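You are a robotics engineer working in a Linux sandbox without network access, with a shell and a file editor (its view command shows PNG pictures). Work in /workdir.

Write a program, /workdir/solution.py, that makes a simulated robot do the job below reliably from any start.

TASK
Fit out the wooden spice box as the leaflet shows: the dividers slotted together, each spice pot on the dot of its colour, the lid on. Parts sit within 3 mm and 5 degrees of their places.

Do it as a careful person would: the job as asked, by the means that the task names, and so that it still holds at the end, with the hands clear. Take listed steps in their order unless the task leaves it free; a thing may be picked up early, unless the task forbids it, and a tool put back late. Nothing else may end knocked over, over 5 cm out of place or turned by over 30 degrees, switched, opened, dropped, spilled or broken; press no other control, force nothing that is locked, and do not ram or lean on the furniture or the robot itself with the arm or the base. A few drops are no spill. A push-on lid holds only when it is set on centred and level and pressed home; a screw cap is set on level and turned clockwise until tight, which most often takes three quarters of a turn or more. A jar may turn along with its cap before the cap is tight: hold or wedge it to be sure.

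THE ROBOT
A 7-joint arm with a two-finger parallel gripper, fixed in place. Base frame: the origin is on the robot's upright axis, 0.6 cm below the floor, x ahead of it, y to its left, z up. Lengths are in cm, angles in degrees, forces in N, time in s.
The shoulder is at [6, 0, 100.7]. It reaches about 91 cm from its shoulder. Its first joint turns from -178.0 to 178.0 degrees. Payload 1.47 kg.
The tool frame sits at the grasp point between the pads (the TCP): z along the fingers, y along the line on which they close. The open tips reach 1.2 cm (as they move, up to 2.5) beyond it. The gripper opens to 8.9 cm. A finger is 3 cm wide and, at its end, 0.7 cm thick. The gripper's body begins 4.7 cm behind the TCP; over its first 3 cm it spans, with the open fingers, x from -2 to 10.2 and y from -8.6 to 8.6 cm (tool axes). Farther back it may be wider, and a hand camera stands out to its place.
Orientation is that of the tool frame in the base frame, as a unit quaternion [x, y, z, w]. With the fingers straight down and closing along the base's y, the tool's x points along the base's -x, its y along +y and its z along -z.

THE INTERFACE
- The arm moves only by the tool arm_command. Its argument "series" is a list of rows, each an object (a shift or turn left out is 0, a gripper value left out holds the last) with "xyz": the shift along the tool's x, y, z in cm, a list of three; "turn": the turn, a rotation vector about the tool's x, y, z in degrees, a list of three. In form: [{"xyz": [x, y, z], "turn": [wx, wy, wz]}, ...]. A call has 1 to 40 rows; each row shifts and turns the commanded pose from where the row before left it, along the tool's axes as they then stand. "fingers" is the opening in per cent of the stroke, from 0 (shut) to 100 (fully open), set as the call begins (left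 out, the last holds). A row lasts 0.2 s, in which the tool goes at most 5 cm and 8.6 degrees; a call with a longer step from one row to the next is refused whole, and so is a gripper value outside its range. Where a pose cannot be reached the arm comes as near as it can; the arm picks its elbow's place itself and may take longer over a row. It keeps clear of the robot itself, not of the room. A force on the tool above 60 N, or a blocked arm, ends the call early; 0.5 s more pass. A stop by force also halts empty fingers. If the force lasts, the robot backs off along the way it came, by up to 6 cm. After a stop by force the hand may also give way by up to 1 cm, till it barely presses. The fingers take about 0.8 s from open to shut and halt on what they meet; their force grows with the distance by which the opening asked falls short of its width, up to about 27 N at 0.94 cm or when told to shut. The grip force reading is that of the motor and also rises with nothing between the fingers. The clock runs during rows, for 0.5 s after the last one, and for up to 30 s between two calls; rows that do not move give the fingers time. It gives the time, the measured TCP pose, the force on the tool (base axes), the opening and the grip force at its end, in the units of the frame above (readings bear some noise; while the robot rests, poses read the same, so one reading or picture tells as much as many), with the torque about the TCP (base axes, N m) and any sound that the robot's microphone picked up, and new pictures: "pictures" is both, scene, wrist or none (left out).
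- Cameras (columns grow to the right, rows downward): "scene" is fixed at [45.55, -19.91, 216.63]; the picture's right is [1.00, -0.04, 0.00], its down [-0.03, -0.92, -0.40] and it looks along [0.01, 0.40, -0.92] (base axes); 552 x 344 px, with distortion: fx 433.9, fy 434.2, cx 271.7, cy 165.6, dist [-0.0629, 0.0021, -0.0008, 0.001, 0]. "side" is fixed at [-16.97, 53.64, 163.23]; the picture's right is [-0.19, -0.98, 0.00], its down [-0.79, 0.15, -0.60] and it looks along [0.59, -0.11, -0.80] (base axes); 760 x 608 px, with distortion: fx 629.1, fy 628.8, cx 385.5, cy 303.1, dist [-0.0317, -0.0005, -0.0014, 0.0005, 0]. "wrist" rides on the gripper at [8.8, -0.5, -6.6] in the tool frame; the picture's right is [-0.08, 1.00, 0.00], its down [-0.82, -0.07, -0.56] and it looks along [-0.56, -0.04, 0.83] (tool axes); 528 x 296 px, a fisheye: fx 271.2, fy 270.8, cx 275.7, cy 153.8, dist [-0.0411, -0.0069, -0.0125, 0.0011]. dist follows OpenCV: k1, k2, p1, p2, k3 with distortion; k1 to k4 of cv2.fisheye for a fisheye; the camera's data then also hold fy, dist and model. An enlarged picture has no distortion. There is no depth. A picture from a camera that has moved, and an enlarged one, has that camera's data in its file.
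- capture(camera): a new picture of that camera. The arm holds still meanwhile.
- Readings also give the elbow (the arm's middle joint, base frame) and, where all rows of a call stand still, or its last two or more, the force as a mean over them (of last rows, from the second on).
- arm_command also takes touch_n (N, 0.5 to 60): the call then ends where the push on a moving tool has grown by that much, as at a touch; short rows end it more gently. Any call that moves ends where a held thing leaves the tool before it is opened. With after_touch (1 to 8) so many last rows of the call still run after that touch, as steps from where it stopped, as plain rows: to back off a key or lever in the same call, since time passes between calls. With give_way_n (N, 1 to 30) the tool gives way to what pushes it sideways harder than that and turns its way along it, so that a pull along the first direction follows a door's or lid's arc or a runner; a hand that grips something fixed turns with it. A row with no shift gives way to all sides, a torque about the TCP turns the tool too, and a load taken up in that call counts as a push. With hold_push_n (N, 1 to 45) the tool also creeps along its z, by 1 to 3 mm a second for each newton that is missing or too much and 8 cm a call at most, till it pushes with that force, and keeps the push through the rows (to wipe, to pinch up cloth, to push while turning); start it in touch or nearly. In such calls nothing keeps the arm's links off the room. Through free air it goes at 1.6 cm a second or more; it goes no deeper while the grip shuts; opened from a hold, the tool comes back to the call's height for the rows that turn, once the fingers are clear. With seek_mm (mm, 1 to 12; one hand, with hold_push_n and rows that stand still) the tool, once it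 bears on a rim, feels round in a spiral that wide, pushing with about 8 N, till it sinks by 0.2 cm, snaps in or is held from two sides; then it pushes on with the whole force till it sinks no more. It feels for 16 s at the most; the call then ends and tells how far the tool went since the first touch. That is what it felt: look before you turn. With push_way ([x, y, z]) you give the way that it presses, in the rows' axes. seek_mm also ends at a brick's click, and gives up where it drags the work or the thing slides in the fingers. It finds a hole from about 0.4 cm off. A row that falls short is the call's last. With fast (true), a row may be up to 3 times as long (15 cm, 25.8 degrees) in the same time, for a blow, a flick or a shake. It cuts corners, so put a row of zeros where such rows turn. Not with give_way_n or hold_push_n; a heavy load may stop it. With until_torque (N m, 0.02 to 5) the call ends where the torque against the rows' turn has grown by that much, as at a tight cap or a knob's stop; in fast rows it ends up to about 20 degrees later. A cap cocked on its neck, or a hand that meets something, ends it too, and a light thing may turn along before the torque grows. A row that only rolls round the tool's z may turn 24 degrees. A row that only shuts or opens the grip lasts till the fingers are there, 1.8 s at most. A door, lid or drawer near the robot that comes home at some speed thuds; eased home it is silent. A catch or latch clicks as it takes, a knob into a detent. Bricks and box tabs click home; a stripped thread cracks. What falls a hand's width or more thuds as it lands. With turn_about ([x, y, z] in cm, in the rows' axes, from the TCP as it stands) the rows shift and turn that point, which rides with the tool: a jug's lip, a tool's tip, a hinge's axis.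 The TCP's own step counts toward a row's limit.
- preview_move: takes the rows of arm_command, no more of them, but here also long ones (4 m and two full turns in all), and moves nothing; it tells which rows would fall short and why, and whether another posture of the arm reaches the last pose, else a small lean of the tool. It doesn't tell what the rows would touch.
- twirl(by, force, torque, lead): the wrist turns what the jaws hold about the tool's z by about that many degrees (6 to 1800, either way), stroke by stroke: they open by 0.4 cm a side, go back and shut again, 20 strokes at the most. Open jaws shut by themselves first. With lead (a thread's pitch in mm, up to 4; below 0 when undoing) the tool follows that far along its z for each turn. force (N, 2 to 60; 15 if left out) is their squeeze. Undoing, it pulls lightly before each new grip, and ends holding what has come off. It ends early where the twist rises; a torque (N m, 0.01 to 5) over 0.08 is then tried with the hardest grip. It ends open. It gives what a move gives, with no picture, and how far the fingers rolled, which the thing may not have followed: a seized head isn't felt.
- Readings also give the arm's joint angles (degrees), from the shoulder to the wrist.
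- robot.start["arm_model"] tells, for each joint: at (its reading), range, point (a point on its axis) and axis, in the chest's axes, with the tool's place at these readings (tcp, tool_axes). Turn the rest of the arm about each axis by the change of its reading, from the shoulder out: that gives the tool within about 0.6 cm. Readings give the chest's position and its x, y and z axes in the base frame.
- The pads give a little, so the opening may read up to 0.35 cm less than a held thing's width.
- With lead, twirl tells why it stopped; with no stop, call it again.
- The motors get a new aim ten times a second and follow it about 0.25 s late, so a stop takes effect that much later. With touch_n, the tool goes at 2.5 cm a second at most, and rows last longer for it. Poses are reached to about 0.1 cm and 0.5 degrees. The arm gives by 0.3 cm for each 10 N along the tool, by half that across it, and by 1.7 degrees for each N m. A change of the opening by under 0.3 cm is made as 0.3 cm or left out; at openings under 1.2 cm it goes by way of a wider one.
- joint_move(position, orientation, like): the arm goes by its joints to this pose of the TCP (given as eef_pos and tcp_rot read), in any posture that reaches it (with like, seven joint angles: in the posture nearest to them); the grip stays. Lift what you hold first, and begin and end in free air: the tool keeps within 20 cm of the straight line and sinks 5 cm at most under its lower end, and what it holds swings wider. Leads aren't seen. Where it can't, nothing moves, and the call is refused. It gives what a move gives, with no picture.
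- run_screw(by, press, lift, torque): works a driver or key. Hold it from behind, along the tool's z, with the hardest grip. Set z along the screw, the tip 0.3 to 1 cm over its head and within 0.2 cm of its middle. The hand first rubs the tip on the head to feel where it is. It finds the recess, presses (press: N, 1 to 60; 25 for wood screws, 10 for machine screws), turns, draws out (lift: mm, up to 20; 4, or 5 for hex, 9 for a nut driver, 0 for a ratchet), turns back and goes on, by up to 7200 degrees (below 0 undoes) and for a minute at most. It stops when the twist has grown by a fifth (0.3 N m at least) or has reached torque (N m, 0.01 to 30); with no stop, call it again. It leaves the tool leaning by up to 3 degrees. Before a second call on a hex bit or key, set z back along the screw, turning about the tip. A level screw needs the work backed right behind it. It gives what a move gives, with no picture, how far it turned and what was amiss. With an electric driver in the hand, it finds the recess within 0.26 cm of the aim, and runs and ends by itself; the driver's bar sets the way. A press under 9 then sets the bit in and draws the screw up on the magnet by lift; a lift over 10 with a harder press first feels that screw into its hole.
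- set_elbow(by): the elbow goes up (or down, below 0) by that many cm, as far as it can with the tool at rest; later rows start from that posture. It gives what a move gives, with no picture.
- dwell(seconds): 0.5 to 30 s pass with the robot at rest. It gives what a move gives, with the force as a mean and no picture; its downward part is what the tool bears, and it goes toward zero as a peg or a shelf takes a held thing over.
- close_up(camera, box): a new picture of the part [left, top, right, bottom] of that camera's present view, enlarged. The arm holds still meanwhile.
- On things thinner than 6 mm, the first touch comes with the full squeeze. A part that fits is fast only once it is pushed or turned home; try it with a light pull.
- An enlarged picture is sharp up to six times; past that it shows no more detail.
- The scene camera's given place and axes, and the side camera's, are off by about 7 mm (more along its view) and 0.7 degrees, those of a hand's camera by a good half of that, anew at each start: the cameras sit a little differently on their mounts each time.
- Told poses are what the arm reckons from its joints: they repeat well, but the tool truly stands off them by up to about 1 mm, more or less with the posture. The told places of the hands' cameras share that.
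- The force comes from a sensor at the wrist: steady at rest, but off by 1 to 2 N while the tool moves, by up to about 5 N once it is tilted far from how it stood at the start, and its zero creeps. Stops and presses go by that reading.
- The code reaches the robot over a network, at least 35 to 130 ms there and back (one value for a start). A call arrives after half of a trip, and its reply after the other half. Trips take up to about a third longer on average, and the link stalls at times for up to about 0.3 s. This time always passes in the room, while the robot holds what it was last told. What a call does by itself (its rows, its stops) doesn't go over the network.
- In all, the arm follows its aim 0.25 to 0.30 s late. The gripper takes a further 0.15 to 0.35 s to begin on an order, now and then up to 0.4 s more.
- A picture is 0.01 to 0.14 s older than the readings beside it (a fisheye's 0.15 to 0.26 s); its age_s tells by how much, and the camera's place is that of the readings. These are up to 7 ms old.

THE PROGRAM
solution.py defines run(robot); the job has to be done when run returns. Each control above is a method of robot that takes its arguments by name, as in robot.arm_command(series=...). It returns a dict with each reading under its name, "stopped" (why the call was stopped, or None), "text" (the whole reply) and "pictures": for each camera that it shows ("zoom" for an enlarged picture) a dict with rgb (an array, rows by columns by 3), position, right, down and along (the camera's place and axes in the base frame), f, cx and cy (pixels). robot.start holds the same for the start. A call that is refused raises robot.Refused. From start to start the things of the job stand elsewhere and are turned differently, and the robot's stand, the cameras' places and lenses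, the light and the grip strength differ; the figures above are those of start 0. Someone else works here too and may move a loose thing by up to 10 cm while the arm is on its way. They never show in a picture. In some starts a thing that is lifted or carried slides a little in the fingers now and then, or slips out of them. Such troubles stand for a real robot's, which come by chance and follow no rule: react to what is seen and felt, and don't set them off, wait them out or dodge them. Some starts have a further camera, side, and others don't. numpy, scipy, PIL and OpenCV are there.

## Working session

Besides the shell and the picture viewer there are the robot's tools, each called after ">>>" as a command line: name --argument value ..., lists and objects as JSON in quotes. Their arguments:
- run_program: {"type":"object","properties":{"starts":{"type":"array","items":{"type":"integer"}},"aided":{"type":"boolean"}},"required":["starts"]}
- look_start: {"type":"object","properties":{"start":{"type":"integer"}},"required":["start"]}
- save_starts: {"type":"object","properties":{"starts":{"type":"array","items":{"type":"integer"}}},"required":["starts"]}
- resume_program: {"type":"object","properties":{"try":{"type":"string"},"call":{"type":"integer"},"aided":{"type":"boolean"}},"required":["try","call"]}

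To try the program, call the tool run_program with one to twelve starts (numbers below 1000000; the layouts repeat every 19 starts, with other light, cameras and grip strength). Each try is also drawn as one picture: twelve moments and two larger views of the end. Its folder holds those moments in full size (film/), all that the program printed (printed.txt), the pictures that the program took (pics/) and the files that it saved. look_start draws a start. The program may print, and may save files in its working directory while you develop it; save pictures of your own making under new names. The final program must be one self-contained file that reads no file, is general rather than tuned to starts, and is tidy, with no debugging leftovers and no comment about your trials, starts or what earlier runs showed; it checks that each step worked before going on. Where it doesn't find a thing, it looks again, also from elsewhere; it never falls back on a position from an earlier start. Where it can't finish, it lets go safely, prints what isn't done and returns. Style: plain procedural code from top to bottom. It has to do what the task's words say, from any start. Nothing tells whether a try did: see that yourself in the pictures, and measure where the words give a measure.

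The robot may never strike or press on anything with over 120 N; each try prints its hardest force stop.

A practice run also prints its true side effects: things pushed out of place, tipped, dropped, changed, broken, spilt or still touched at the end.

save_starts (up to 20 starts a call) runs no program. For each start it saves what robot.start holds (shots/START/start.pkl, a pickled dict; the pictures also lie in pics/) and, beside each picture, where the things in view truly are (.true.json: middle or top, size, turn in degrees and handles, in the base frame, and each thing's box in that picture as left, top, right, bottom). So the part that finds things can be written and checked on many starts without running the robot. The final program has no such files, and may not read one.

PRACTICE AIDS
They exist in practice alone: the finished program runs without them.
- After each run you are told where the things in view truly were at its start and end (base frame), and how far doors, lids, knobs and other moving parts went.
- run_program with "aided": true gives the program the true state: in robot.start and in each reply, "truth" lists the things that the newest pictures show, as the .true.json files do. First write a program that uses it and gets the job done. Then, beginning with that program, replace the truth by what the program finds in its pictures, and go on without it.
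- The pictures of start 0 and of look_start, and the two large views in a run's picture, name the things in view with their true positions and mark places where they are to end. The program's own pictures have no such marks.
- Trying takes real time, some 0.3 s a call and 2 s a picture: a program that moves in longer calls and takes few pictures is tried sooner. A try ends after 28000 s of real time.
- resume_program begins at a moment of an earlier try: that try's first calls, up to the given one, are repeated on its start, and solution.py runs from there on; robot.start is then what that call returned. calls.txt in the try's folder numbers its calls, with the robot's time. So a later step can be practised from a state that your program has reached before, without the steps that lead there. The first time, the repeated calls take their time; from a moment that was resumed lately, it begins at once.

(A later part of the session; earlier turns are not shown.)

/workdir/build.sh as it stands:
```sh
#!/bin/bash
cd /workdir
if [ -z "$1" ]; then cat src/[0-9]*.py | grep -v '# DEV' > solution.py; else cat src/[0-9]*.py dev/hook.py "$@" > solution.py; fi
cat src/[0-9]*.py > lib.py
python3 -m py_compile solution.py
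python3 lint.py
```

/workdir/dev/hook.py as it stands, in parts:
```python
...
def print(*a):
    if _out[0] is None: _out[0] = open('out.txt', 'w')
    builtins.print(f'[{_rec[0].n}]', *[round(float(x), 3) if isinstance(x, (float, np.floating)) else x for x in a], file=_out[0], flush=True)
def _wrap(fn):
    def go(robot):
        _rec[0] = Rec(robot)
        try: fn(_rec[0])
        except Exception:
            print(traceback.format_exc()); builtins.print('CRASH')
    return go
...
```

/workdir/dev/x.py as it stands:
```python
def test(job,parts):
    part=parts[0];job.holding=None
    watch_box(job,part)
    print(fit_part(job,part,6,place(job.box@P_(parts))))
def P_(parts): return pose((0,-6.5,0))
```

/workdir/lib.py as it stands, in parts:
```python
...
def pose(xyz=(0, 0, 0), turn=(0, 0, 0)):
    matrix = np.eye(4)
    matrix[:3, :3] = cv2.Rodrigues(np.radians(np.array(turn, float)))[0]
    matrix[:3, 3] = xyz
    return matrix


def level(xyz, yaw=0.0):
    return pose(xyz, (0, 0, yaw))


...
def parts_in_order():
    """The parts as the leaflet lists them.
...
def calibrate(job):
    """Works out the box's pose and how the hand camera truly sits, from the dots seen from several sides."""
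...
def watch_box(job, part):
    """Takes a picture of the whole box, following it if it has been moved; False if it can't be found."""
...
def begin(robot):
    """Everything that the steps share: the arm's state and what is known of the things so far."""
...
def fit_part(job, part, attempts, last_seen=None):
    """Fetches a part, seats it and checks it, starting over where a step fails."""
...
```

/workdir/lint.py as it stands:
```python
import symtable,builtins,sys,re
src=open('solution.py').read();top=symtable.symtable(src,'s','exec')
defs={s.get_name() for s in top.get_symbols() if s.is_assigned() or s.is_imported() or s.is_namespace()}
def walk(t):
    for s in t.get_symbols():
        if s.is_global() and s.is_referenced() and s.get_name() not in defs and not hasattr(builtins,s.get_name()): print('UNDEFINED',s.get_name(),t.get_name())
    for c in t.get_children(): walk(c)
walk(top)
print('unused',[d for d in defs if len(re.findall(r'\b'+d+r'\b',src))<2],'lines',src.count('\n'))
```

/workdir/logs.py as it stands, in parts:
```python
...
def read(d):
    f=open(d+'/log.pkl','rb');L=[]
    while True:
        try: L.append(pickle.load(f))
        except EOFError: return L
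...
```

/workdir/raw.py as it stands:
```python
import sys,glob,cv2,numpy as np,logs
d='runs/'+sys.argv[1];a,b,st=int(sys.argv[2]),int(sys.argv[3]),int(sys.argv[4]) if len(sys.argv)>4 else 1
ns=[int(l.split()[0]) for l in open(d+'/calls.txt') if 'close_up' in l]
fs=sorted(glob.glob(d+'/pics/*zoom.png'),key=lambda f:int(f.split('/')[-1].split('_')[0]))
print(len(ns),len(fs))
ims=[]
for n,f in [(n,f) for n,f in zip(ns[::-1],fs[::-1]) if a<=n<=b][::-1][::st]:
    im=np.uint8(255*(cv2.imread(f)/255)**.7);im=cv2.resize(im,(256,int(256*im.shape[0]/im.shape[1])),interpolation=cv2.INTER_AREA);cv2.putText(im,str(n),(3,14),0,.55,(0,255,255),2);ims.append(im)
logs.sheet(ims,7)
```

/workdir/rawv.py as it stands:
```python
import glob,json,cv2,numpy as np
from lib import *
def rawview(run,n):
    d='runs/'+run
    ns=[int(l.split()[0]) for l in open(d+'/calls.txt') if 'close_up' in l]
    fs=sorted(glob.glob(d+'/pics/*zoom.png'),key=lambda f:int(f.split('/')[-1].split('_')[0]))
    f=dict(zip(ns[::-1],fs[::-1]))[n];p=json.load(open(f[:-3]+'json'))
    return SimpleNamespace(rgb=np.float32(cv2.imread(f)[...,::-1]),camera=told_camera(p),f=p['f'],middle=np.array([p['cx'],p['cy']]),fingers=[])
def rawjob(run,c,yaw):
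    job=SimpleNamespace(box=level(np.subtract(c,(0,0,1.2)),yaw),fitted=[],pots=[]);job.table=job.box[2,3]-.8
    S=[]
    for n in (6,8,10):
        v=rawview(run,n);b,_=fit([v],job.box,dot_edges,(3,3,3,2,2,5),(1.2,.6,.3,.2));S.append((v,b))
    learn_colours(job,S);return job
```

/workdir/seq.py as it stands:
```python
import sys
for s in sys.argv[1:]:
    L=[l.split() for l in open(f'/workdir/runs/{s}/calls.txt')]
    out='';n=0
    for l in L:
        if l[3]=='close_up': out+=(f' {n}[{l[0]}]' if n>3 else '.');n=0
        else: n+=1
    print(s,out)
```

>>> run_program --starts '[4016,51234]'

```text
start 4016: the program ran to its end; ended at 671 s after 372 calls; force stops 0; side effects: none; picture: runs/028_start4016/film.png
truly, at the start (base frame, cm): wooden spice box middle [64.7, 24.5, 76.6], turned -51.0 degrees; pale divider middle [68.0, -6.0, 76.7], turned 121.0 degrees; dark divider middle [73.9, -2.6, 76.7], turned -59.0 degrees; pale divider middle [71.0, -4.3, 76.7], turned -59.0 degrees; dark divider middle [76.8, -0.8, 76.7], turned 121.0 degrees; yellow spice pot middle [32.5, 45.3, 77.3], turned -76.0 degrees; red spice pot middle [45.4, 56.7, 77.3], turned 145.0 degrees; green spice pot middle [39.1, 41.4, 77.3], turned 30.0 degrees; black spice pot middle [38.6, 54.8, 77.3], turned -164.0 degrees; white spice pot middle [45.4, 46.4, 77.3], turned 90.0 degrees; brown spice pot middle [55.2, 44.6, 77.3], turned 176.0 degrees; pink spice pot middle [50.5, 52.9, 77.3], turned 19.0 degrees; orange spice pot middle [48.3, 39.1, 77.3], turned -118.0 degrees; purple spice pot middle [43.6, 34.1, 77.3], turned -98.0 degrees; spice box lid middle [92.5, 9.1, 77.9], turned -69.0 degrees; white parts tray middle [44.3, 46.8, 75.3], turned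 -50.0 degrees
truly, at the end (base frame, cm): wooden spice box middle [64.7, 24.5, 76.6], turned -51.0 degrees; pale divider middle [67.3, 26.6, 76.9], turned 129.0 degrees; dark divider middle [62.6, 27.1, 76.9], turned 39.0 degrees; pale divider middle [62.1, 22.4, 76.9], turned -51.0 degrees; dark divider middle [66.8, 21.9, 76.9], turned -141.0 degrees; yellow spice pot middle [65.6, 34.0, 77.7], turned -51.0 degrees; red spice pot middle [69.9, 28.7, 77.7], turned 164.0 degrees; green spice pot middle [74.2, 23.6, 77.7], turned 53.0 degrees; black spice pot middle [60.4, 29.7, 77.7], turned -119.0 degrees; white spice pot middle [64.8, 24.5, 77.7], turned 125.0 degrees; brown spice pot middle [69.0, 19.3, 77.7], turned -131.0 degrees; pink spice pot middle [55.3, 25.5, 77.7], turned 74.0 degrees; orange spice pot middle [59.5, 20.2, 77.7], turned -127.0 degrees; purple spice pot middle [63.9, 15.0, 77.7], turned -85.0 degrees; spice box lid middle [64.7, 24.6, 80.1], turned -51.0 degrees; leaflet middle [84.0, 54.5, 87.9], turned -54.0 degrees
The spice box is fitted out.

start 51234: the program ran to its end; ended at 704 s after 388 calls; force stops 0; side effects: none; picture: runs/028_start51234/film.png
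truly, at the start (base frame, cm): wooden spice box middle [60.9, 29.0, 75.8], turned -48.0 degrees; pale divider middle [72.5, 4.1, 75.9], turned 122.0 degrees; dark divider middle [66.7, 0.4, 75.9], turned 122.0 degrees; pale divider middle [69.6, 2.3, 75.9], turned 122.0 degrees; dark divider middle [63.9, -1.4, 75.9], turned 122.0 degrees; yellow spice pot middle [51.2, 52.2, 76.4], turned -101.0 degrees; red spice pot middle [28.9, 52.8, 76.4], turned 132.0 degrees; green spice pot middle [33.7, 45.4, 76.4], turned -152.0 degrees; black spice pot middle [36.3, 57.1, 76.4], turned -103.0 degrees; white spice pot middle [41.0, 63.8, 76.4], turned 131.0 degrees; brown spice pot middle [45.6, 47.5, 76.4], turned 160.0 degrees; pink spice pot middle [40.8, 41.8, 76.4], turned -97.0 degrees; orange spice pot middle [40.0, 50.4, 76.4], turned 95.0 degrees; purple spice pot middle [45.5, 57.5, 76.4], turned 155.0 degrees; spice box lid middle [85.7, 12.2, 77.1], turned -54.0 degrees; divider rest middle [68.2, 1.3, 74.6], turned -58.0 degrees
truly, at the end (base frame, cm): wooden spice box middle [61.3, 29.2, 75.8], turned -47.0 degrees; pale divider middle [63.8, 31.5, 76.1], turned 133.0 degrees; dark divider middle [63.6, 26.8, 76.1], turned -137.0 degrees; pale divider middle [58.8, 27.0, 76.1], turned 133.0 degrees; dark divider middle [59.1, 31.7, 76.1], turned -137.0 degrees; yellow spice pot middle [61.7, 38.7, 76.8], turned -93.0 degrees; red spice pot middle [66.2, 33.8, 76.8], turned 164.0 degrees; green spice pot middle [70.6, 28.8, 76.8], turned -123.0 degrees; black spice pot middle [56.8, 34.2, 76.8], turned -58.0 degrees; white spice pot middle [61.3, 29.2, 76.8], turned 97.0 degrees; brown spice pot middle [65.8, 24.3, 76.8], turned -163.0 degrees;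 pink spice pot middle [51.8, 29.6, 76.8], turned -117.0 degrees; orange spice pot middle [56.4, 24.6, 76.8], turned 137.0 degrees; purple spice pot middle [61.0, 19.9, 76.8], turned -152.0 degrees; spice box lid middle [61.4, 29.3, 79.3], turned -47.0 degrees; leaflet middle [84.1, 58.2, 87.1], turned -52.0 degrees
The spice box is fitted out.
```

```bash
cd /workdir && python3 seq.py 028_start4016 028_start51234; cat > two.sh <<'E'
#!/bin/bash
i=0; for a in "$@"; do i=$((i+1)); python3 raw.py $a >/dev/null && cp pics/m.png pics/m$i.png; done
python3 -c "
import cv2,numpy as np
ims=[cv2.imread(f'pics/m{i}.png') for i in range(1,$i+1)]
w=max(i.shape[1] for i in ims)
cv2.imwrite('pics/m.png',np.vstack([np.pad(i,((0,10),(0,w-i.shape[1]),(0,0))) for i in ims]))"
E
chmod +x two.sh; ./two.sh "028_start4016 338 362" "028_start51234 340 376"
```

```text
028_start4016 ........... 6[35]... 10[52]... 6[67].... 10[86]... 6[101].. 10[116]... 6[131].. 10[146].... 6[163]. 5[171]... 6[186]. 5[194]... 6[209] 5[215]... 6[231]. 5[239]... 6[254] 5[260]... 6[275] 5[281]... 6[297]. 5[305]... 6[320] 5[326]... 6[341] 5[347]... 6[362]. 5[370].
028_start51234 ........... 6[35]... 10[52]... 6[67]. 10[80]... 6[95].. 10[110]... 6[125]. 12[140].... 6[157] 5[163]... 6[178]. 5[186]... 6[202]. 5[210]... 6[225]. 5[233].... 6[250]. 5[258]... 6[273] 5[279]... 7[296]... 6[311]. 5[319]... 6[334]. 5[342]... 6[357] 5[363]... 6[378]. 5[386].
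```

View /workdir/pics/m.png

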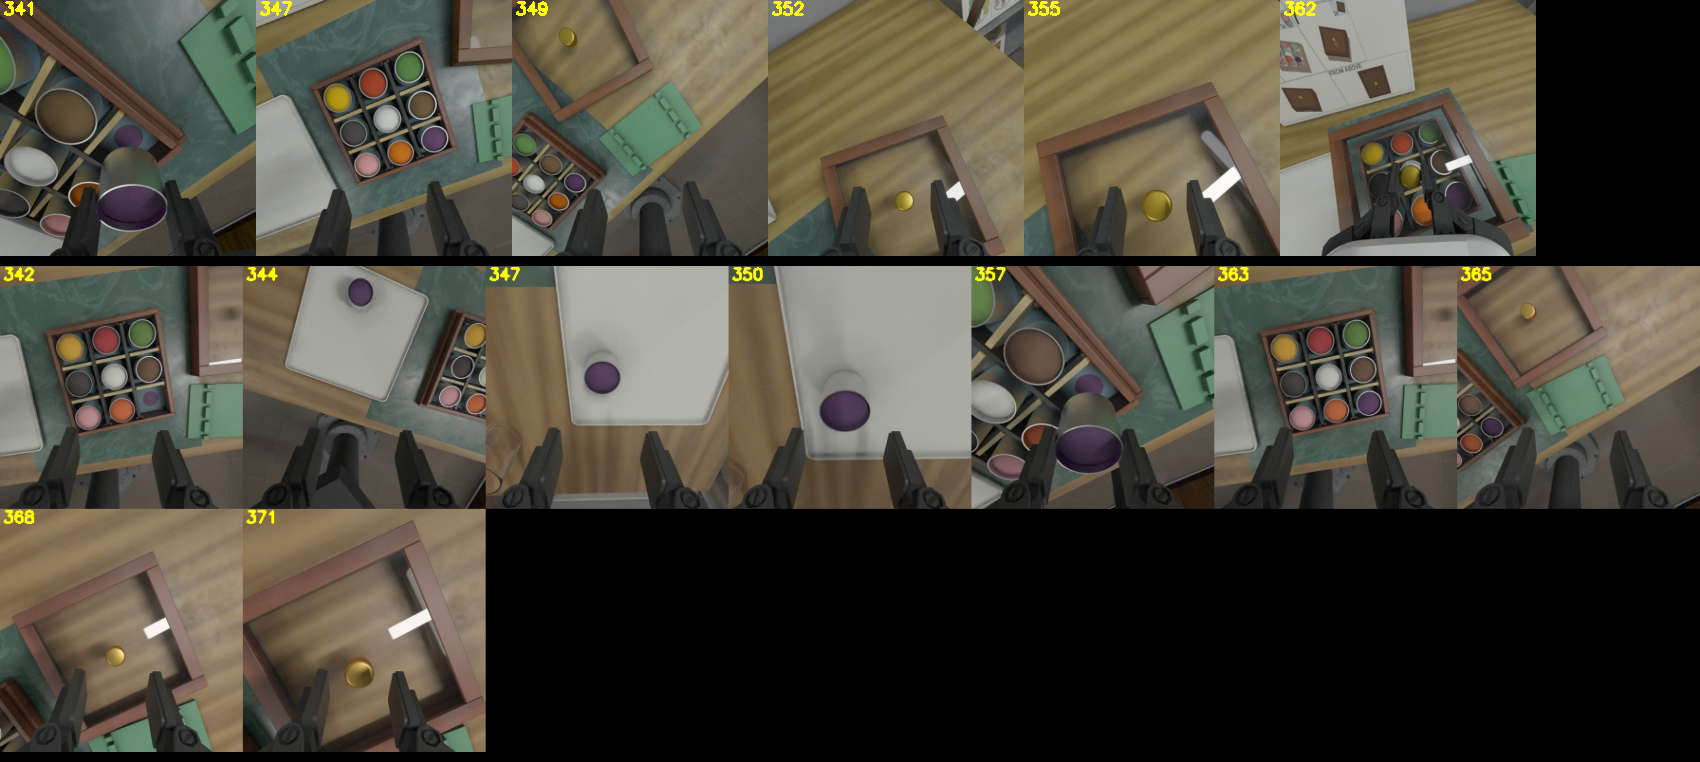

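```bash
cd /workdir && cat dev/hook.py | head -70; cat res.py; cat > /tmp/mk.py <<'E'
from rawv import *
import lib
run='027_start4016'
job=SimpleNamespace(box=level((64.7,24.5,75.4),-51),camera_error=np.eye(4),table=74.6)
ns=iter([int(l.split()[0]) for l in open(f'runs/{run}/calls.txt') if 'close_up' in l][1:7])
lib.look_at=lambda *a:rawview(run,next(ns))
print(calibrate(job),job.camera_error.round(3))
open('dev/far.py','w').write(f'''
def run(robot):
    st=robot.arm_command(series=[{{}}],pictures="wrist")
    robot.start={{**robot.start,**st}}
    job=begin(robot)
    job.camera_error=np.array({job.camera_error.tolist()});job.box=np.array({job.box.tolist()});job.table={job.table}
    job.colours={{k:np.array(v) for k,v in { {k:v.tolist() for k,v in job.colours.items()} }.items()}}
    parts=parts_in_order()
    for p in parts: p.sits=p.seat
    job.fitted=parts[:-1]
    print(watch_box(job,parts[-2]),fit_part(job,parts[-1],12))
run=_wrap(run)
''')
E
PYTHONPATH=.:$PYTHONPATH python3 /tmp/mk.py && ./build.sh dev/far.py
```

```text
import pickle, traceback, builtins
np.set_printoptions(precision=2, suppress=True, linewidth=200)
class _P(pickle.Pickler):
    def reducer_override(s, o):
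        if isinstance(o, np.ndarray) and o.size > 50000: return (int, (0,))
        return NotImplemented
def _dump(o, f): _P(f).dump(o)
class Rec:
    def __init__(s, r):
        s.r = r; s.start = r.start; s.Refused = r.Refused; s.n = 0
        s.f = open('log.pkl', 'wb'); s.put('start', {}, r.start)
    def put(s, name, k, r):
        d = dict(r); d['pictures'] = {c: {a: b for a, b in p.items() if a != 'rgb'} for c, p in r.get('pictures', {}).items()}
        _dump((name, k, d), s.f); s.f.flush()
    def __getattr__(s, name):
        def call(**k):
            s.n += 1
            try: r = getattr(s.r, name)(**k)
            except s.Refused as e:
                s.put(name, k, {'refused': str(e)}); print('REFUSED', name, e); raise
            s.put(name, k, r)
            odd = [l for l in r['text'].split('\n') if name != 'close_up' and not l.startswith(('stops so far', 'mean force', 'time', 'eef', 'tcp', 'force', 'wrist_t', 'width', 'grip_f', 'joint', 'elbow', 'chest')) and 'as much as was asked' not in l]
            if odd: print('  !!', odd)
            return r
        return call
_rec = [None]; _out = [None]
def print(*a):
    if _out[0] is None: _out[0] = open('out.txt', 'w')
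    builtins.print(f'[{_rec[0].n}]', *[round(float(x), 3) if isinstance(x, (float, np.floating)) else x for x in a], file=_out[0], flush=True)
def _wrap(fn):
    def go(robot):
        _rec[0] = Rec(robot)
        try: fn(_rec[0])
        except Exception:
            print(traceback.format_exc()); builtins.print('CRASH')
    return go
_fit = fit; _ff = [None]; _views = {}
def fit(views, guess, model, freedom, reaches=(0.6, 0.3, 0.15)):
    r = _fit(views, guess, model, freedom, reaches)
    if _ff[0] is None: _ff[0] = open('fits.pkl', 'wb')
    import sys
    L = sys._getframe(1).f_locals
    for view, share in zip(views, r[1]):
        _dump(dict(n=view.n, ns=[v.n for v in views], who=sys._getframe(1).f_code.co_name, by=sys._getframe(2).f_code.co_name, view={k: v for k, v in vars(view).items() if k != 'rgb'}, guess=guess, freedom=freedom, pose=r[0], share=share, edges=np.float32(model(view, r[0])),
                     part=L.get('part'), job={k: v for k, v in vars(L['job']).items() if k in ('box', 'table', 'colours')} if 'job' in L else None), _ff[0]); _ff[0].flush()
    return r
_close_up = close_up
def close_up(*a):
    v = _close_up(*a); v.n = _rec[0].n
    return v
_look = look
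def look(job, *a):
    v = _look(job, *a)
    with open('views.pkl', 'ab') as f: _dump(({k: x for k, x in vars(v).items() if k != 'rgb'}, {k: x for k, x in vars(job).items() if k not in ('robot', 'readings')}), f)
    return v
"""python3 res.py RUN VIEW_N dev/x.py : dev build that restores the job from that view and calls test(job, parts)"""
import sys,pickle,base64,logs,os
V=logs.views('runs/'+sys.argv[1]);j=V[max(n for n in V if n<=int(sys.argv[2]))][1]
open('dev/_state.py','w').write(f'''
import base64
def run(robot):
    job = SimpleNamespace(holding=None,left_at=None,sources={{'divider':[],'pot':[],'lid':[]}},chance=np.random.default_rng(0))
    vars(job).update(pickle.loads(base64.b64decode({base64.b64encode(pickle.dumps(j))!r})))
    job.robot = robot
    if 'wrist' not in robot.start.get('pictures', {{}}): robot.start['pictures'] = robot.capture(camera='wrist')['pictures']
    note(job, robot.dwell(seconds=0.5))
    parts = parts_in_order(); names = [p.name for p in job.fitted]
    test(job, [p for p in parts if p.name not in names])
run = _wrap(run)
''')
os.system(f'./build.sh {sys.argv[3]} dev/_state.py')
cal [ 0.24487352 -0.7154761  -0.37087811 -0.27115018  0.15542465 -0.20775467
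 -0.40415796  0.62634136 -0.0246176   0.30042909] 0.1537673708673547 [64.72401749 24.49314437 75.45113796] -50.426751306639375
True [[ 1.     0.004  0.003  0.245]
 [-0.004  1.     0.005 -0.715]
 [-0.003 -0.005  1.    -0.371]
 [ 0.     0.     0.     1.   ]]
unused ['_views'] lines 1671
```

>>> resume_program --try "027_start4016" --call 348 --aided true

```text
start 4016: the program ran to its end; ended at 723 s after 47 calls; force stops 0; side effects: none; picture: runs/029_start4016/film.png
truly, at the start (base frame, cm): wooden spice box middle [64.7, 24.5, 76.6], turned -51.0 degrees; pale divider middle [68.0, -6.0, 76.7], turned 121.0 degrees; dark divider middle [73.9, -2.6, 76.7], turned -59.0 degrees; pale divider middle [71.0, -4.3, 76.7], turned -59.0 degrees; dark divider middle [76.8, -0.8, 76.7], turned 121.0 degrees; yellow spice pot middle [32.5, 45.3, 77.3], turned -76.0 degrees; red spice pot middle [45.4, 56.7, 77.3], turned 145.0 degrees; green spice pot middle [39.1, 41.4, 77.3], turned 30.0 degrees; black spice pot middle [38.6, 54.8, 77.3], turned -164.0 degrees; white spice pot middle [45.4, 46.4, 77.3], turned 90.0 degrees; brown spice pot middle [55.2, 44.6, 77.3], turned 176.0 degrees; pink spice pot middle [50.5, 52.9, 77.3], turned 19.0 degrees; orange spice pot middle [48.3, 39.1, 77.3], turned -118.0 degrees; purple spice pot middle [43.6, 34.1, 77.3], turned -98.0 degrees; spice box lid middle [92.5, 9.1, 77.9], turned -69.0 degrees; white parts tray middle [44.3, 46.8, 75.3], turned -50.0 degrees
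truly, at the end (base frame, cm): wooden spice box middle [64.7, 24.5, 76.6], turned -50.0 degrees; pale divider middle [62.2, 22.4, 76.9], turned 129.0 degrees; dark divider middle [62.6, 27.1, 76.9], turned 40.0 degrees; pale divider middle [67.4, 26.7, 76.9], turned -51.0 degrees; dark divider middle [66.9, 22.0, 76.9], turned -140.0 degrees; yellow spice pot middle [65.6, 34.0, 77.7], turned -51.0 degrees; red spice pot middle [69.9, 28.8, 77.7], turned 164.0 degrees; green spice pot middle [74.3, 23.7, 77.7], turned 54.0 degrees; black spice pot middle [60.5, 29.7, 77.7], turned -119.0 degrees; white spice pot middle [64.7, 24.5, 77.7], turned 125.0 degrees; brown spice pot middle [69.1, 19.4, 77.7], turned -131.0 degrees; pink spice pot middle [55.2, 25.5, 77.7], turned 73.0 degrees; orange spice pot middle [59.5, 20.3, 77.7], turned -127.0 degrees; purple spice pot middle [63.9, 15.1, 77.7], turned -85.0 degrees; spice box lid middle [64.8, 24.6, 80.1], turned -50.0 degrees; leaflet middle [84.0, 54.5, 87.9], turned -54.0 degrees
```

```bash
cd /workdir && cut -c1-200 runs/029_start4016/out.txt | head -30; python3 - <<'E'
import logs
last=None
for i,(n,k,r) in enumerate(logs.read('runs/029_start4016')):
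    t=[(t['centre'],t.get('tilt')) for t in r.get('truth',[]) if 'lid' in t['name']]
    if 9<i<18 or t and t!=last: print(i,n,[x for x in k if x!='series'],r.get('eef_pos'),r.get('force'),t)
    last=t or last
E
```

```text
[3]   box 0.936 [0.01 0.08 0.  ] 0.014
[3] PART lid 0 639.8
[11] EVENT drag [-4.5  -0.02 -0.  ]
[20]   box 0.985 [0.02 0.   0.  ] -0.005
[20] PART lid 1 674.3
[22]   see lid 0.907 [-0.01 -0.01  0.  ] [0.  0.  0.5]
[25]   see lid 0.874 [-0.01 -0.02  0.01] [0. 0. 0.]
[28]   see lid 0.766 [0.01 0.03 0.09] [0.   0.   0.05]
[30]   reach 0.05
[31]   grip 2.75 [-1.51 -0.    2.71] 48.0 [-0.7, -1.6, -0.5]
[35]   see lid 0.943 [-0.03 -0.13  0.02] [ 0.32 -0.45  0.16]
[35]   box 0.932 [0.01 0.05 0.  ] 0.028
[35]   off 0.199 [-0.05 -0.12  4.53] [ 0.33 -0.25  0.27]
[37]   see lid 0.955 [-0.   -0.01 -0.01] [ 0.02 -0.06  0.04]
[37]   box 0.917 [0.03 0.03 0.  ] 0.006
[37]   off 0.027 [-0.01  0.    4.4 ] [-0.02  0.05 -0.06]
[38]   down 0.081 [-0.9, -2.1, -3.7] [0.17, -0.11, 0.04]
[47]   see lid 0.855 [-0.14 -0.05  0.06] [ 0.48 -0.54  0.14]
[47] True True
0 start [] [56.29, 19.08, 106.65] [-0.3, -0.6, -0.5] [([97.3, 0.6, 77.9], 0)]
10 arm_command [] [82.42, 9.95, 104.87] [-0.5, -0.9, -0.7] [([97.3, 0.6, 77.9], 0)]
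11 close_up ['camera', 'box'] None None [([97.3, 0.6, 77.9], 0)]
12 arm_command ['fingers'] [82.41, 9.95, 104.88] [-0.7, -0.9, -0.8] [([97.3, 0.6, 77.9], 0)]
13 arm_command [] [87.87, 0.46, 89.61] [-0.7, -0.7, -0.6] [([97.3, 0.6, 77.9], 0)]
14 arm_command [] [87.89, 0.44, 84.9] [-0.5, -0.9, -0.5] [([97.3, 0.6, 77.9], 0)]
15 arm_command ['touch_n'] [87.88, 0.43, 81.33] [-1.9, -1.1, 0.6] [([97.3, 0.6, 77.9], 0)]
16 arm_command ['hold_push_n', 'push_way'] [83.65, 0.51, 81.34] [0.5, -0.6, 4.5] [([93.1, 1.2, 77.9], 0)]
17 arm_command [] [83.41, 0.4, 85.17] [-0.3, -1.0, -0.7] [([93.1, 1.2, 77.9], 0)]
32 arm_command [] [92.11, 1.12, 83.36] [-0.6, -1.4, -4.9] [([93.0, 1.2, 79.9], 0)]
33 arm_command [] [92.11, 1.12, 87.77] [-0.7, -1.6, -5.6] [([93.1, 1.2, 84.3], 0)]
34 arm_command [] [63.87, 24.23, 88.02] [-0.5, -1.8, -4.9] [([64.8, 24.5, 84.5], 0)]
36 arm_command [] [63.83, 24.41, 87.84] [-0.6, -1.9, -4.9] [([64.7, 24.6, 84.4], 0)]
37 close_up ['camera', 'box'] None None [([64.7, 24.7, 84.4], 0)]
38 arm_command ['touch_n'] [63.9, 24.39, 83.56] [-0.9, -2.1, -3.7] [([64.8, 24.6, 80.1], 0)]
```

```bash
cd /workdir && cat > dev/box.py <<'E'
_rng=[None]
def _jolt(job,p,tag):
    if _rng[0] is None: _rng[0]=np.random.default_rng(int(abs(job.robot.start['pictures']['wrist']['f'])*1000))
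    r=_rng[0]
    if r.random()<p:
        d=r.uniform(2,10);a=r.uniform(0,360)
        job.box=job.box@pose(level((0,0,0),a)[:3,0]*d);print('EVENT JOLT',tag,round(d,1))
_put=put_in
def put_in(job,part,held):
    _jolt(job,dict(divider=.3,pot=.25,lid=.9)[part.kind],'carry '+part.colour);return _put(job,part,held)
_watch=watch_box
def watch_box(job,part):
    _jolt(job,.15,'watch '+part.colour);return _watch(job,part)
run=_wrap(run)
E
./build.sh dev/box.py
```

```text
unused ['_views'] lines 1673
```

>>> run_program --starts '[5001,5006,5011,5016]' --aided true

```text
start 5001: the program ran to its end; ended at 712 s after 412 calls; force stops 0; side effects: none; picture: runs/030_start5001/film.png
truly, at the start (base frame, cm): wooden spice box middle [57.2, 19.9, 75.5], turned -46.0 degrees; pale divider middle [71.5, -8.1, 75.6], turned 143.0 degrees; dark divider middle [69.4, -10.8, 75.6], turned 143.0 degrees; pale divider middle [73.6, -5.4, 75.6], turned 143.0 degrees; dark divider middle [67.4, -13.5, 75.6], turned 143.0 degrees; yellow spice pot middle [22.2, 44.2, 76.1], turned -37.0 degrees; red spice pot middle [25.6, 30.0, 76.1], turned -96.0 degrees; green spice pot middle [17.5, 37.1, 76.1], turned 18.0 degrees; black spice pot middle [41.7, 39.2, 76.1], turned 26.0 degrees; white spice pot middle [31.3, 36.4, 76.1], turned -126.0 degrees; brown spice pot middle [36.7, 32.5, 76.1], turned -109.0 degrees; pink spice pot middle [35.5, 42.8, 76.1], turned -180.0 degrees; orange spice pot middle [31.8, 28.5, 76.1], turned -96.0 degrees; purple spice pot middle [30.9, 48.9, 76.1], turned 42.0 degrees; spice box lid middle [82.2, 9.3, 76.8], turned -40.0 degrees; white parts tray middle [30.3, 38.0, 74.2], turned -33.0 degrees
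truly, at the end (base frame, cm): wooden spice box middle [57.2, 19.9, 75.5], turned -46.0 degrees; pale divider middle [54.9, 17.6, 75.8], turned 133.0 degrees; dark divider middle [59.6, 17.5, 75.8], turned -136.0 degrees; pale divider middle [59.7, 22.2, 75.8], turned 133.0 degrees; dark divider middle [55.0, 22.3, 75.8], turned -136.0 degrees; yellow spice pot middle [57.6, 29.4, 76.5], turned -8.0 degrees; red spice pot middle [62.2, 24.4, 76.5], turned -85.0 degrees; green spice pot middle [66.8, 19.6, 76.5], turned 33.0 degrees; black spice pot middle [52.6, 24.7, 76.5], turned 76.0 degrees; white spice pot middle [57.3, 19.8, 76.5], turned -104.0 degrees; brown spice pot middle [61.8, 14.9, 76.5], turned -125.0 degrees; pink spice pot middle [47.8, 20.2, 76.5], turned -141.0 degrees; orange spice pot middle [52.5, 15.2, 76.5], turned -81.0 degrees; purple spice pot middle [57.1, 10.4, 76.5], turned 88.0 degrees; spice box lid middle [57.3, 19.9, 79.0], turned -46.0 degrees; leaflet middle [75.5, 53.2, 86.8], turned -40.0 degrees

start 5006: the program ran to its end; ended at 695 s after 392 calls; force stops 0; side effects: none; picture: runs/030_start5006/film.png
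truly, at the start (base frame, cm): wooden spice box middle [47.5, -31.9, 76.8], turned -94.0 degrees; pale divider middle [32.7, -58.5, 76.9], turned 81.0 degrees; dark divider middle [29.3, -58.0, 76.9], turned 81.0 degrees; pale divider middle [39.4, -59.6, 76.9], turned -99.0 degrees; dark divider middle [36.1, -59.0, 76.9], turned -99.0 degrees; yellow spice pot middle [39.6, 8.5, 77.4], turned -86.0 degrees; red spice pot middle [36.4, 3.4, 77.4], turned -92.0 degrees; green spice pot middle [44.9, 2.0, 77.4], turned -97.0 degrees; black spice pot middle [36.9, -3.0, 77.4], turned -34.0 degrees; white spice pot middle [48.6, 7.7, 77.4], turned -58.0 degrees; brown spice pot middle [51.2, -8.0, 77.4], turned 78.0 degrees; pink spice pot middle [45.0, -5.1, 77.4], turned -133.0 degrees; orange spice pot middle [51.5, 1.5, 77.4], turned -133.0 degrees; purple spice pot middle [56.2, 7.7, 77.4], turned 26.0 degrees; spice box lid middle [56.0, -59.1, 78.0], turned -92.0 degrees; white parts tray middle [45.9, 1.1, 75.4], turned -99.0 degrees
truly, at the end (base frame, cm): wooden spice box middle [47.5, -31.9, 76.8], turned -94.0 degrees; pale divider middle [44.2, -31.6, 77.1], turned 85.0 degrees; dark divider middle [47.3, -35.2, 77.1], turned 176.0 degrees; pale divider middle [50.9, -32.2, 77.1], turned -95.0 degrees; dark divider middle [47.8, -28.6, 77.1], turned -4.0 degrees; yellow spice pot middle [54.7, -25.7, 77.8], turned -39.0 degrees; red spice pot middle [54.3, -32.4, 77.8], turned -68.0 degrees; green spice pot middle [53.8, -39.1, 77.8], turned -109.0 degrees; black spice pot middle [48.1, -25.2, 77.8], turned -18.0 degrees; white spice pot middle [47.6, -31.9, 77.8], turned -17.0 degrees; brown spice pot middle [47.1, -38.5, 77.8], turned 98.0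 degrees; pink spice pot middle [41.5, -24.8, 77.8], turned -105.0 degrees; orange spice pot middle [40.9, -31.4, 77.8], turned -83.0 degrees; purple spice pot middle [40.3, -38.0, 77.8], turned 78.0 degrees; spice box lid middle [47.6, -31.9, 80.2], turned -95.0 degrees; leaflet middle [85.6, -22.2, 88.0], turned -105.0 degrees

start 5011: the program ran to its end; ended at 770 s after 441 calls; force stops 0; side effects: none; picture: runs/030_start5011/film.png
truly, at the start (base frame, cm): wooden spice box middle [47.1, -20.8, 76.0], turned -86.0 degrees; pale divider middle [30.2, -49.0, 76.1], turned 101.0 degrees; dark divider middle [36.9, -47.7, 76.1], turned -79.0 degrees; pale divider middle [33.6, -48.4, 76.1], turned -79.0 degrees; dark divider middle [40.2, -47.0, 76.1], turned 101.0 degrees; yellow spice pot middle [46.6, 19.5, 76.6], turned 18.0 degrees; red spice pot middle [52.6, 4.5, 76.6], turned 61.0 degrees; green spice pot middle [44.1, 10.4, 76.6], turned -132.0 degrees; black spice pot middle [44.9, 1.6, 76.6], turned 35.0 degrees; white spice pot middle [52.1, 12.9, 76.6], turned -171.0 degrees; brown spice pot middle [52.8, 21.5, 76.6], turned -136.0 degrees; pink spice pot middle [35.4, 11.9, 76.6], turned -30.0 degrees; orange spice pot middle [35.5, 1.0, 76.6], turned -85.0 degrees; purple spice pot middle [36.0, 18.8, 76.6], turned -20.0 degrees; spice box lid middle [56.9, -47.9, 77.2], turned -88.0 degrees; divider rest middle [35.2, -48.0, 74.8], turned -79.0 degrees
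truly, at the end (base frame, cm): wooden spice box middle [47.3, -21.0, 76.0], turned -86.0 degrees; pale divider middle [44.0, -21.2, 76.3], turned 94.0 degrees; dark divider middle [47.1, -17.7, 76.3], turned 4.0 degrees; pale divider middle [50.7, -20.7, 76.3], turned -86.0 degrees; dark divider middle [47.6, -24.4, 76.3], turned -176.0 degrees; yellow spice pot middle [53.4, -13.8, 77.0], turned -8.0 degrees; red spice pot middle [54.0, -20.5, 77.0], turned 125.0 degrees; green spice pot middle [54.6, -27.2, 77.0], turned -88.0 degrees; black spice pot middle [46.9, -14.3, 77.0], turned 72.0 degrees; white spice pot middle [47.3, -21.0, 77.0], turned -119.0 degrees; brown spice pot middle [47.9, -27.7, 77.0], turned -81.0 degrees; pink spice pot middle [40.2, -14.8, 77.0], turned -3.0 degrees; orange spice pot middle [40.7, -21.5, 77.0], turned -68.0 degrees; purple spice pot middle [41.2, -28.3, 77.0], turned 7.0 degrees; spice box lid middle [47.4, -21.1, 79.4], turned -86.0 degrees; leaflet middle [84.1, -9.2, 87.2], turned -86.0 degrees

start 5016: the program ran to its end; ended at 690 s after 384 calls; force stops 0; side effects: none; picture: runs/030_start5016/film.png
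truly, at the start (base frame, cm): wooden spice box middle [53.1, 39.1, 76.6], turned -45.0 degrees; pale divider middle [60.5, 6.8, 76.7], turned 128.0 degrees; dark divider middle [63.2, 8.9, 76.7], turned 128.0 degrees; pale divider middle [68.5, 13.1, 76.7], turned -52.0 degrees; dark divider middle [65.9, 11.0, 76.7], turned -52.0 degrees; yellow spice pot middle [29.9, 56.9, 77.2], turned 14.0 degrees; red spice pot middle [41.7, 55.5, 77.2], turned -169.0 degrees; green spice pot middle [33.7, 62.2, 77.2], turned -30.0 degrees; black spice pot middle [31.7, 41.9, 77.2], turned 106.0 degrees; white spice pot middle [17.1, 53.3, 77.2], turned -47.0 degrees; brown spice pot middle [37.3, 51.3, 77.2], turned 62.0 degrees; pink spice pot middle [24.9, 61.4, 77.2], turned 107.0 degrees; orange spice pot middle [28.2, 67.7, 77.2], turned 132.0 degrees; purple spice pot middle [25.8, 48.8, 77.2], turned 49.0 degrees; spice box lid middle [84.2, 25.5, 77.9], turned -35.0 degrees; divider rest middle [64.5, 9.9, 75.4], turned -52.0 degrees
truly, at the end (base frame, cm): wooden spice box middle [53.1, 39.1, 76.6], turned -45.0 degrees; pale divider middle [50.8, 36.7, 76.9], turned 135.0 degrees; dark divider middle [50.8, 41.5, 76.9], turned -135.0 degrees; pale divider middle [55.5, 41.5, 76.9], turned -45.0 degrees; dark divider middle [55.5, 36.8, 76.9], turned 45.0 degrees; yellow spice pot middle [53.1, 48.7, 77.6], turned 7.0 degrees; red spice pot middle [57.9, 43.9, 77.6], turned 174.0 degrees; green spice pot middle [62.6, 39.2, 77.6], turned 14.0 degrees; black spice pot middle [48.5, 43.8, 77.6], turned 107.0 degrees; white spice pot middle [53.2, 39.1, 77.6], turned -25.0 degrees; brown spice pot middle [58.0, 34.4, 77.6], turned 93.0 degrees; pink spice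 pot middle [43.7, 39.2, 77.6], turned 94.0 degrees; orange spice pot middle [48.3, 34.3, 77.6], turned 101.0 degrees; purple spice pot middle [53.2, 29.6, 77.6], turned 61.0 degrees; spice box lid middle [53.2, 39.1, 80.1], turned -45.0 degrees; white parts tray middle [30.0, 55.8, 75.3], turned -39.0 degrees
```

```bash
cd /workdir && python3 score.py 030; for d in runs/030_*; do grep -A3 JOLT $d/out.txt | grep -e JOLT -e ' box ' | cut -c1-50 | grep -A1 JOLT | grep ' box ' | awk '{printf "%s ", $3}'; echo; done; ./build.sh dev/drop.py
```

```text
030_start5001 {'divider': 0.13, 'pot': 0.19, 'lid': 0.11} reach 0 ['JOLT carry pale 9.9@33', 'refind@37', 'JOLT carry pale 7.5@70', 'refind@74', 'JOLT watch pale 9.5@89', 'refind@92', 'JOLT carry brown 9.3@286', 'refind@288', 'JOLT carry pink 2.2@314', 'refind@316', 'JOLT watch pink 3.7@326', 'refind@329', 'JOLT carry brass 2.9@395', 'refind@397'] [412] The spice box is fitted out.
030_start5006 {'divider': 0.07, 'pot': 0.19, 'lid': 0.18} reach 0 ['JOLT carry pale 8.6@33', 'refind@37', 'JOLT carry white 2.4@250', 'refind@252', 'JOLT watch orange 4.6@330', 'refind@333', 'JOLT carry brass 8.8@373', 'refind@375'] [392] The spice box is fitted out.
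030_start5011 {'divider': 0.08, 'pot': 0.14, 'lid': 0.21} reach 0 ['refused@2', 'JOLT carry pale 8.6@36', 'refind@40', 'drop red pot@193', 'JOLT carry black 2.4@256', 'refind@258', 'JOLT watch pink 4.6@337', 'refind@340', 'JOLT carry purple 8.8@382', 'refind@384', 'JOLT watch purple 5.0@394', 'refind@397', 'JOLT carry brass 9.1@414', 'refind@416', 'block lid@432:2.62', 'rubbed lid 0.84@434'] [441] The spice box is fitted out.
030_start5016 {'divider': 0.08, 'pot': 0.17, 'lid': 0.11} reach 0 ['JOLT carry pale 4.1@61', 'refind@65', 'JOLT carry white 9.6@245', 'refind@247', 'JOLT watch brown 8.7@280', 'refind@283', 'JOLT carry brass 8.6@367', 'refind@369'] [384] The spice box is fitted out.
0.074 0.091 0.12 0.167 0.087 0.261 0.148 
0.133 0.193 0.196 0.35 
0.178 0.184 0.202 0.19 0.276 0.271 
0.117 0.107 0.121 0.205 
unused ['_views'] lines 1683
```

>>> run_program --starts '[5020,5023,5026,5029]' --aided true

```text
start 5020: the program ran to its end; ended at 2986 s after 1240 calls; force stops 0; side effects: masala orange on the floor; picture: runs/031_start5020/film.png
truly, at the start (base frame, cm): wooden spice box middle [57.2, 19.9, 75.5], turned -46.0 degrees; pale divider middle [71.5, -8.1, 75.6], turned 143.0 degrees; dark divider middle [69.4, -10.8, 75.6], turned 143.0 degrees; pale divider middle [73.6, -5.4, 75.6], turned 143.0 degrees; dark divider middle [67.4, -13.5, 75.6], turned 143.0 degrees; yellow spice pot middle [22.2, 44.2, 76.1], turned -37.0 degrees; red spice pot middle [25.6, 30.0, 76.1], turned -96.0 degrees; green spice pot middle [17.5, 37.1, 76.1], turned 18.0 degrees; black spice pot middle [41.7, 39.2, 76.1], turned 26.0 degrees; white spice pot middle [31.3, 36.4, 76.1], turned -126.0 degrees; brown spice pot middle [36.7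, 32.5, 76.1], turned -109.0 degrees; pink spice pot middle [35.5, 42.8, 76.1], turned -180.0 degrees; orange spice pot middle [31.8, 28.5, 76.1], turned -96.0 degrees; purple spice pot middle [30.9, 48.9, 76.1], turned 42.0 degrees; spice box lid middle [82.2, 9.3, 76.8], turned -40.0 degrees; white parts tray middle [30.3, 38.0, 74.2], turned -33.0 degrees
truly, at the end (base frame, cm): wooden spice box middle [57.1, 19.8, 75.5], turned -46.0 degrees; pale divider middle [59.5, 22.1, 75.8], turned 134.0 degrees; dark divider middle [59.4, 17.4, 75.8], turned -137.0 degrees; pale divider middle [54.7, 17.5, 75.8], turned 134.0 degrees; dark divider middle [54.8, 22.3, 75.8], turned -136.0 degrees; yellow spice pot middle [57.4, 29.2, 76.5], turned -8.0 degrees; red spice pot middle [62.0, 24.4, 76.5], turned -32.0 degrees; green spice pot middle [71.5, -8.0, 80.7], turned -137.0 degrees; black spice pot middle [52.6, 24.7, 76.5], turned 85.0 degrees; white spice pot middle [57.3, 19.8, 76.5], turned -102.0 degrees; brown spice pot middle [70.3, -9.6, 76.3], turned -87.0 degrees; pink spice pot middle [47.7, 19.9, 76.5], turned -137.0 degrees; orange spice pot middle [65.2, -23.7, 2.0], turned -102.0 degrees; purple spice pot middle [30.9, 49.0, 76.1], turned 42.0 degrees; spice box lid middle [82.2, 9.3, 76.8], turned -40.0 degrees; white parts tray middle [30.3, 38.1, 74.2], turned -34.0 degrees

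start 5023: the program ran to its end; ended at 2855 s after 1229 calls; force stops 0; side effects: none; picture: runs/031_start5023/film.png
truly, at the start (base frame, cm): wooden spice box middle [64.7, 24.5, 76.6], turned -51.0 degrees; pale divider middle [68.0, -6.0, 76.7], turned 121.0 degrees; dark divider middle [73.9, -2.6, 76.7], turned -59.0 degrees; pale divider middle [71.0, -4.3, 76.7], turned -59.0 degrees; dark divider middle [76.8, -0.8, 76.7], turned 121.0 degrees; yellow spice pot middle [32.5, 45.3, 77.3], turned -76.0 degrees; red spice pot middle [45.4, 56.7, 77.3], turned 145.0 degrees; green spice pot middle [39.1, 41.4, 77.3], turned 30.0 degrees; black spice pot middle [38.6, 54.8, 77.3], turned -164.0 degrees; white spice pot middle [45.4, 46.4, 77.3], turned 90.0 degrees; brown spice pot middle [55.2, 44.6, 77.3], turned 176.0 degrees; pink spice pot middle [50.5, 52.9, 77.3], turned 19.0 degrees; orange spice pot middle [48.3, 39.1, 77.3], turned -118.0 degrees; purple spice pot middle [43.6, 34.1, 77.3], turned -98.0 degrees; spice box lid middle [92.5, 9.1, 77.9], turned -69.0 degrees; white parts tray middle [44.3, 46.8, 75.3], turned -50.0 degrees
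truly, at the end (base frame, cm): wooden spice box middle [64.7, 24.5, 76.6], turned -50.0 degrees; pale divider middle [67.3, 26.7, 76.9], turned 130.0 degrees; dark divider middle [62.6, 27.1, 76.9], turned 39.0 degrees; pale divider middle [62.0, 22.4, 76.9], turned -50.0 degrees; dark divider middle [66.8, 22.0, 76.9], turned -141.0 degrees; yellow spice pot middle [66.1, 33.6, 77.6], turned -55.0 degrees; red spice pot middle [72.2, -4.0, 77.4], turned -79.0 degrees; green spice pot middle [74.2, 23.6, 77.7], turned 51.0 degrees; black spice pot middle [60.5, 29.7, 77.7], turned -119.0 degrees; white spice pot middle [73.1, -3.9, 82.1], turned -59.0 degrees; brown spice pot middle [69.0, 19.3, 77.7], turned -120.0 degrees; pink spice pot middle [55.3, 25.4, 77.7], turned 84.0 degrees; orange spice pot middle [59.7, 20.1, 77.6], turned -136.0 degrees; purple spice pot middle [77.8, -7.4, 77.7], turned -48.0 degrees; spice box lid middle [92.7, 9.2, 77.9], turned -68.0 degrees; white parts tray middle [43.9, 46.9, 75.3], turned -50.0 degrees

start 5026: the program ran to its end; ended at 1677 s after 814 calls; force stops 0; side effects: none; picture: runs/031_start5026/film.png
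truly, at the start (base frame, cm): wooden spice box middle [60.9, 29.0, 75.8], turned -48.0 degrees; pale divider middle [72.5, 4.1, 75.9], turned 122.0 degrees; dark divider middle [66.7, 0.4, 75.9], turned 122.0 degrees; pale divider middle [69.6, 2.3, 75.9], turned 122.0 degrees; dark divider middle [63.9, -1.4, 75.9], turned 122.0 degrees; yellow spice pot middle [51.2, 52.2, 76.4], turned -101.0 degrees; red spice pot middle [28.9, 52.8, 76.4], turned 132.0 degrees; green spice pot middle [33.7, 45.4, 76.4], turned -152.0 degrees; black spice pot middle [36.3, 57.1, 76.4], turned -103.0 degrees; white spice pot middle [41.0, 63.8, 76.4], turned 131.0 degrees; brown spice pot middle [45.6, 47.5, 76.4], turned 160.0 degrees; pink spice pot middle [40.8, 41.8, 76.4], turned -97.0 degrees; orange spice pot middle [40.0, 50.4, 76.4], turned 95.0 degrees; purple spice pot middle [45.5, 57.5, 76.4], turned 155.0 degrees; spice box lid middle [85.7, 12.2, 77.1], turned -54.0 degrees; white parts tray middle [40.7, 52.1, 74.4], turned -52.0 degrees
truly, at the end (base frame, cm): wooden spice box middle [60.9, 29.0, 75.8], turned -48.0 degrees; pale divider middle [63.4, 31.3, 76.1], turned 132.0 degrees; dark divider middle [58.7, 31.4, 76.1], turned 43.0 degrees; pale divider middle [58.5, 26.7, 76.1], turned 132.0 degrees; dark divider middle [63.2, 26.5, 76.1], turned 43.0 degrees; yellow spice pot middle [61.3, 38.4, 76.8], turned -9.0 degrees; red spice pot middle [65.9, 33.7, 76.8], turned 168.0 degrees; green spice pot middle [70.5, 28.6, 76.8], turned -123.0 degrees; black spice pot middle [56.5, 34.0, 76.8], turned -58.0 degrees; white spice pot middle [60.9, 29.0, 76.8], turned 97.0 degrees; brown spice pot middle [65.5, 24.0, 76.8], turned 157.0 degrees; pink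 spice pot middle [51.5, 29.5, 76.8], turned 21.0 degrees; orange spice pot middle [56.1, 24.5, 76.8], turned 137.0 degrees; purple spice pot middle [60.5, 19.6, 76.8], turned -153.0 degrees; spice box lid middle [61.0, 29.1, 79.3], turned -48.0 degrees; leaflet middle [84.1, 58.2, 87.1], turned -52.0 degrees

start 5029: the program ran to its end; ended at 3222 s after 1368 calls; force stops 0; side effects: none; picture: runs/031_start5029/film.png
truly, at the start (base frame, cm): wooden spice box middle [55.0, 33.2, 76.9], turned -40.0 degrees; pale divider middle [63.8, 3.4, 77.0], turned 132.0 degrees; dark divider middle [66.4, 5.7, 77.0], turned 132.0 degrees; pale divider middle [68.9, 8.0, 77.0], turned 132.0 degrees; dark divider middle [71.4, 10.3, 77.0], turned 132.0 degrees; yellow spice pot middle [22.0, 47.4, 77.5], turned -8.0 degrees; red spice pot middle [31.6, 48.2, 77.5], turned -165.0 degrees; green spice pot middle [35.9, 56.9, 77.5], turned -108.0 degrees; black spice pot middle [33.0, 37.2, 77.5], turned -71.0 degrees; white spice pot middle [40.3, 50.3, 77.5], turned 133.0 degrees; brown spice pot middle [36.4, 43.8, 77.5], turned -53.0 degrees; pink spice pot middle [27.8, 59.4, 77.5], turned 150.0 degrees; orange spice pot middle [25.9, 53.4, 77.5], turned -38.0 degrees; purple spice pot middle [26.2, 40.1, 77.5], turned -142.0 degrees; spice box lid middle [85.1, 22.1, 78.2], turned -43.0 degrees; white parts tray middle [30.9, 49.1, 75.6], turned -37.0 degrees
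truly, at the end (base frame, cm): wooden spice box middle [55.0, 33.2, 76.9], turned -40.0 degrees; pale divider middle [57.2, 35.8, 77.2], turned 140.0 degrees; dark divider middle [52.5, 35.4, 77.2], turned 50.0 degrees; pale divider middle [52.9, 30.6, 77.2], turned 140.0 degrees; dark divider middle [57.7, 31.1, 77.2], turned -130.0 degrees; yellow spice pot middle [53.9, 42.4, 77.9], turned 103.0 degrees; red spice pot middle [59.3, 38.4, 77.9], turned -122.0 degrees; green spice pot middle [64.5, 34.0, 77.9], turned -55.0 degrees; black spice pot middle [50.0, 37.5, 77.9], turned 78.0 degrees; white spice pot middle [55.1, 33.2, 77.9], turned -175.0 degrees; brown spice pot middle [67.4, 5.7, 77.9], turned 133.0 degrees; pink spice pot middle [45.2, 32.8, 77.9], turned 156.0 degrees; orange spice pot middle [51.4, 27.9, 77.9], turned -2.0 degrees; purple spice pot middle [68.2, 6.8, 82.5], turned -164.0 degrees; spice box lid middle [85.1, 22.1, 78.2], turned -43.0 degrees; white parts tray middle [30.9, 49.1, 75.6], turned -37.0 degrees
```

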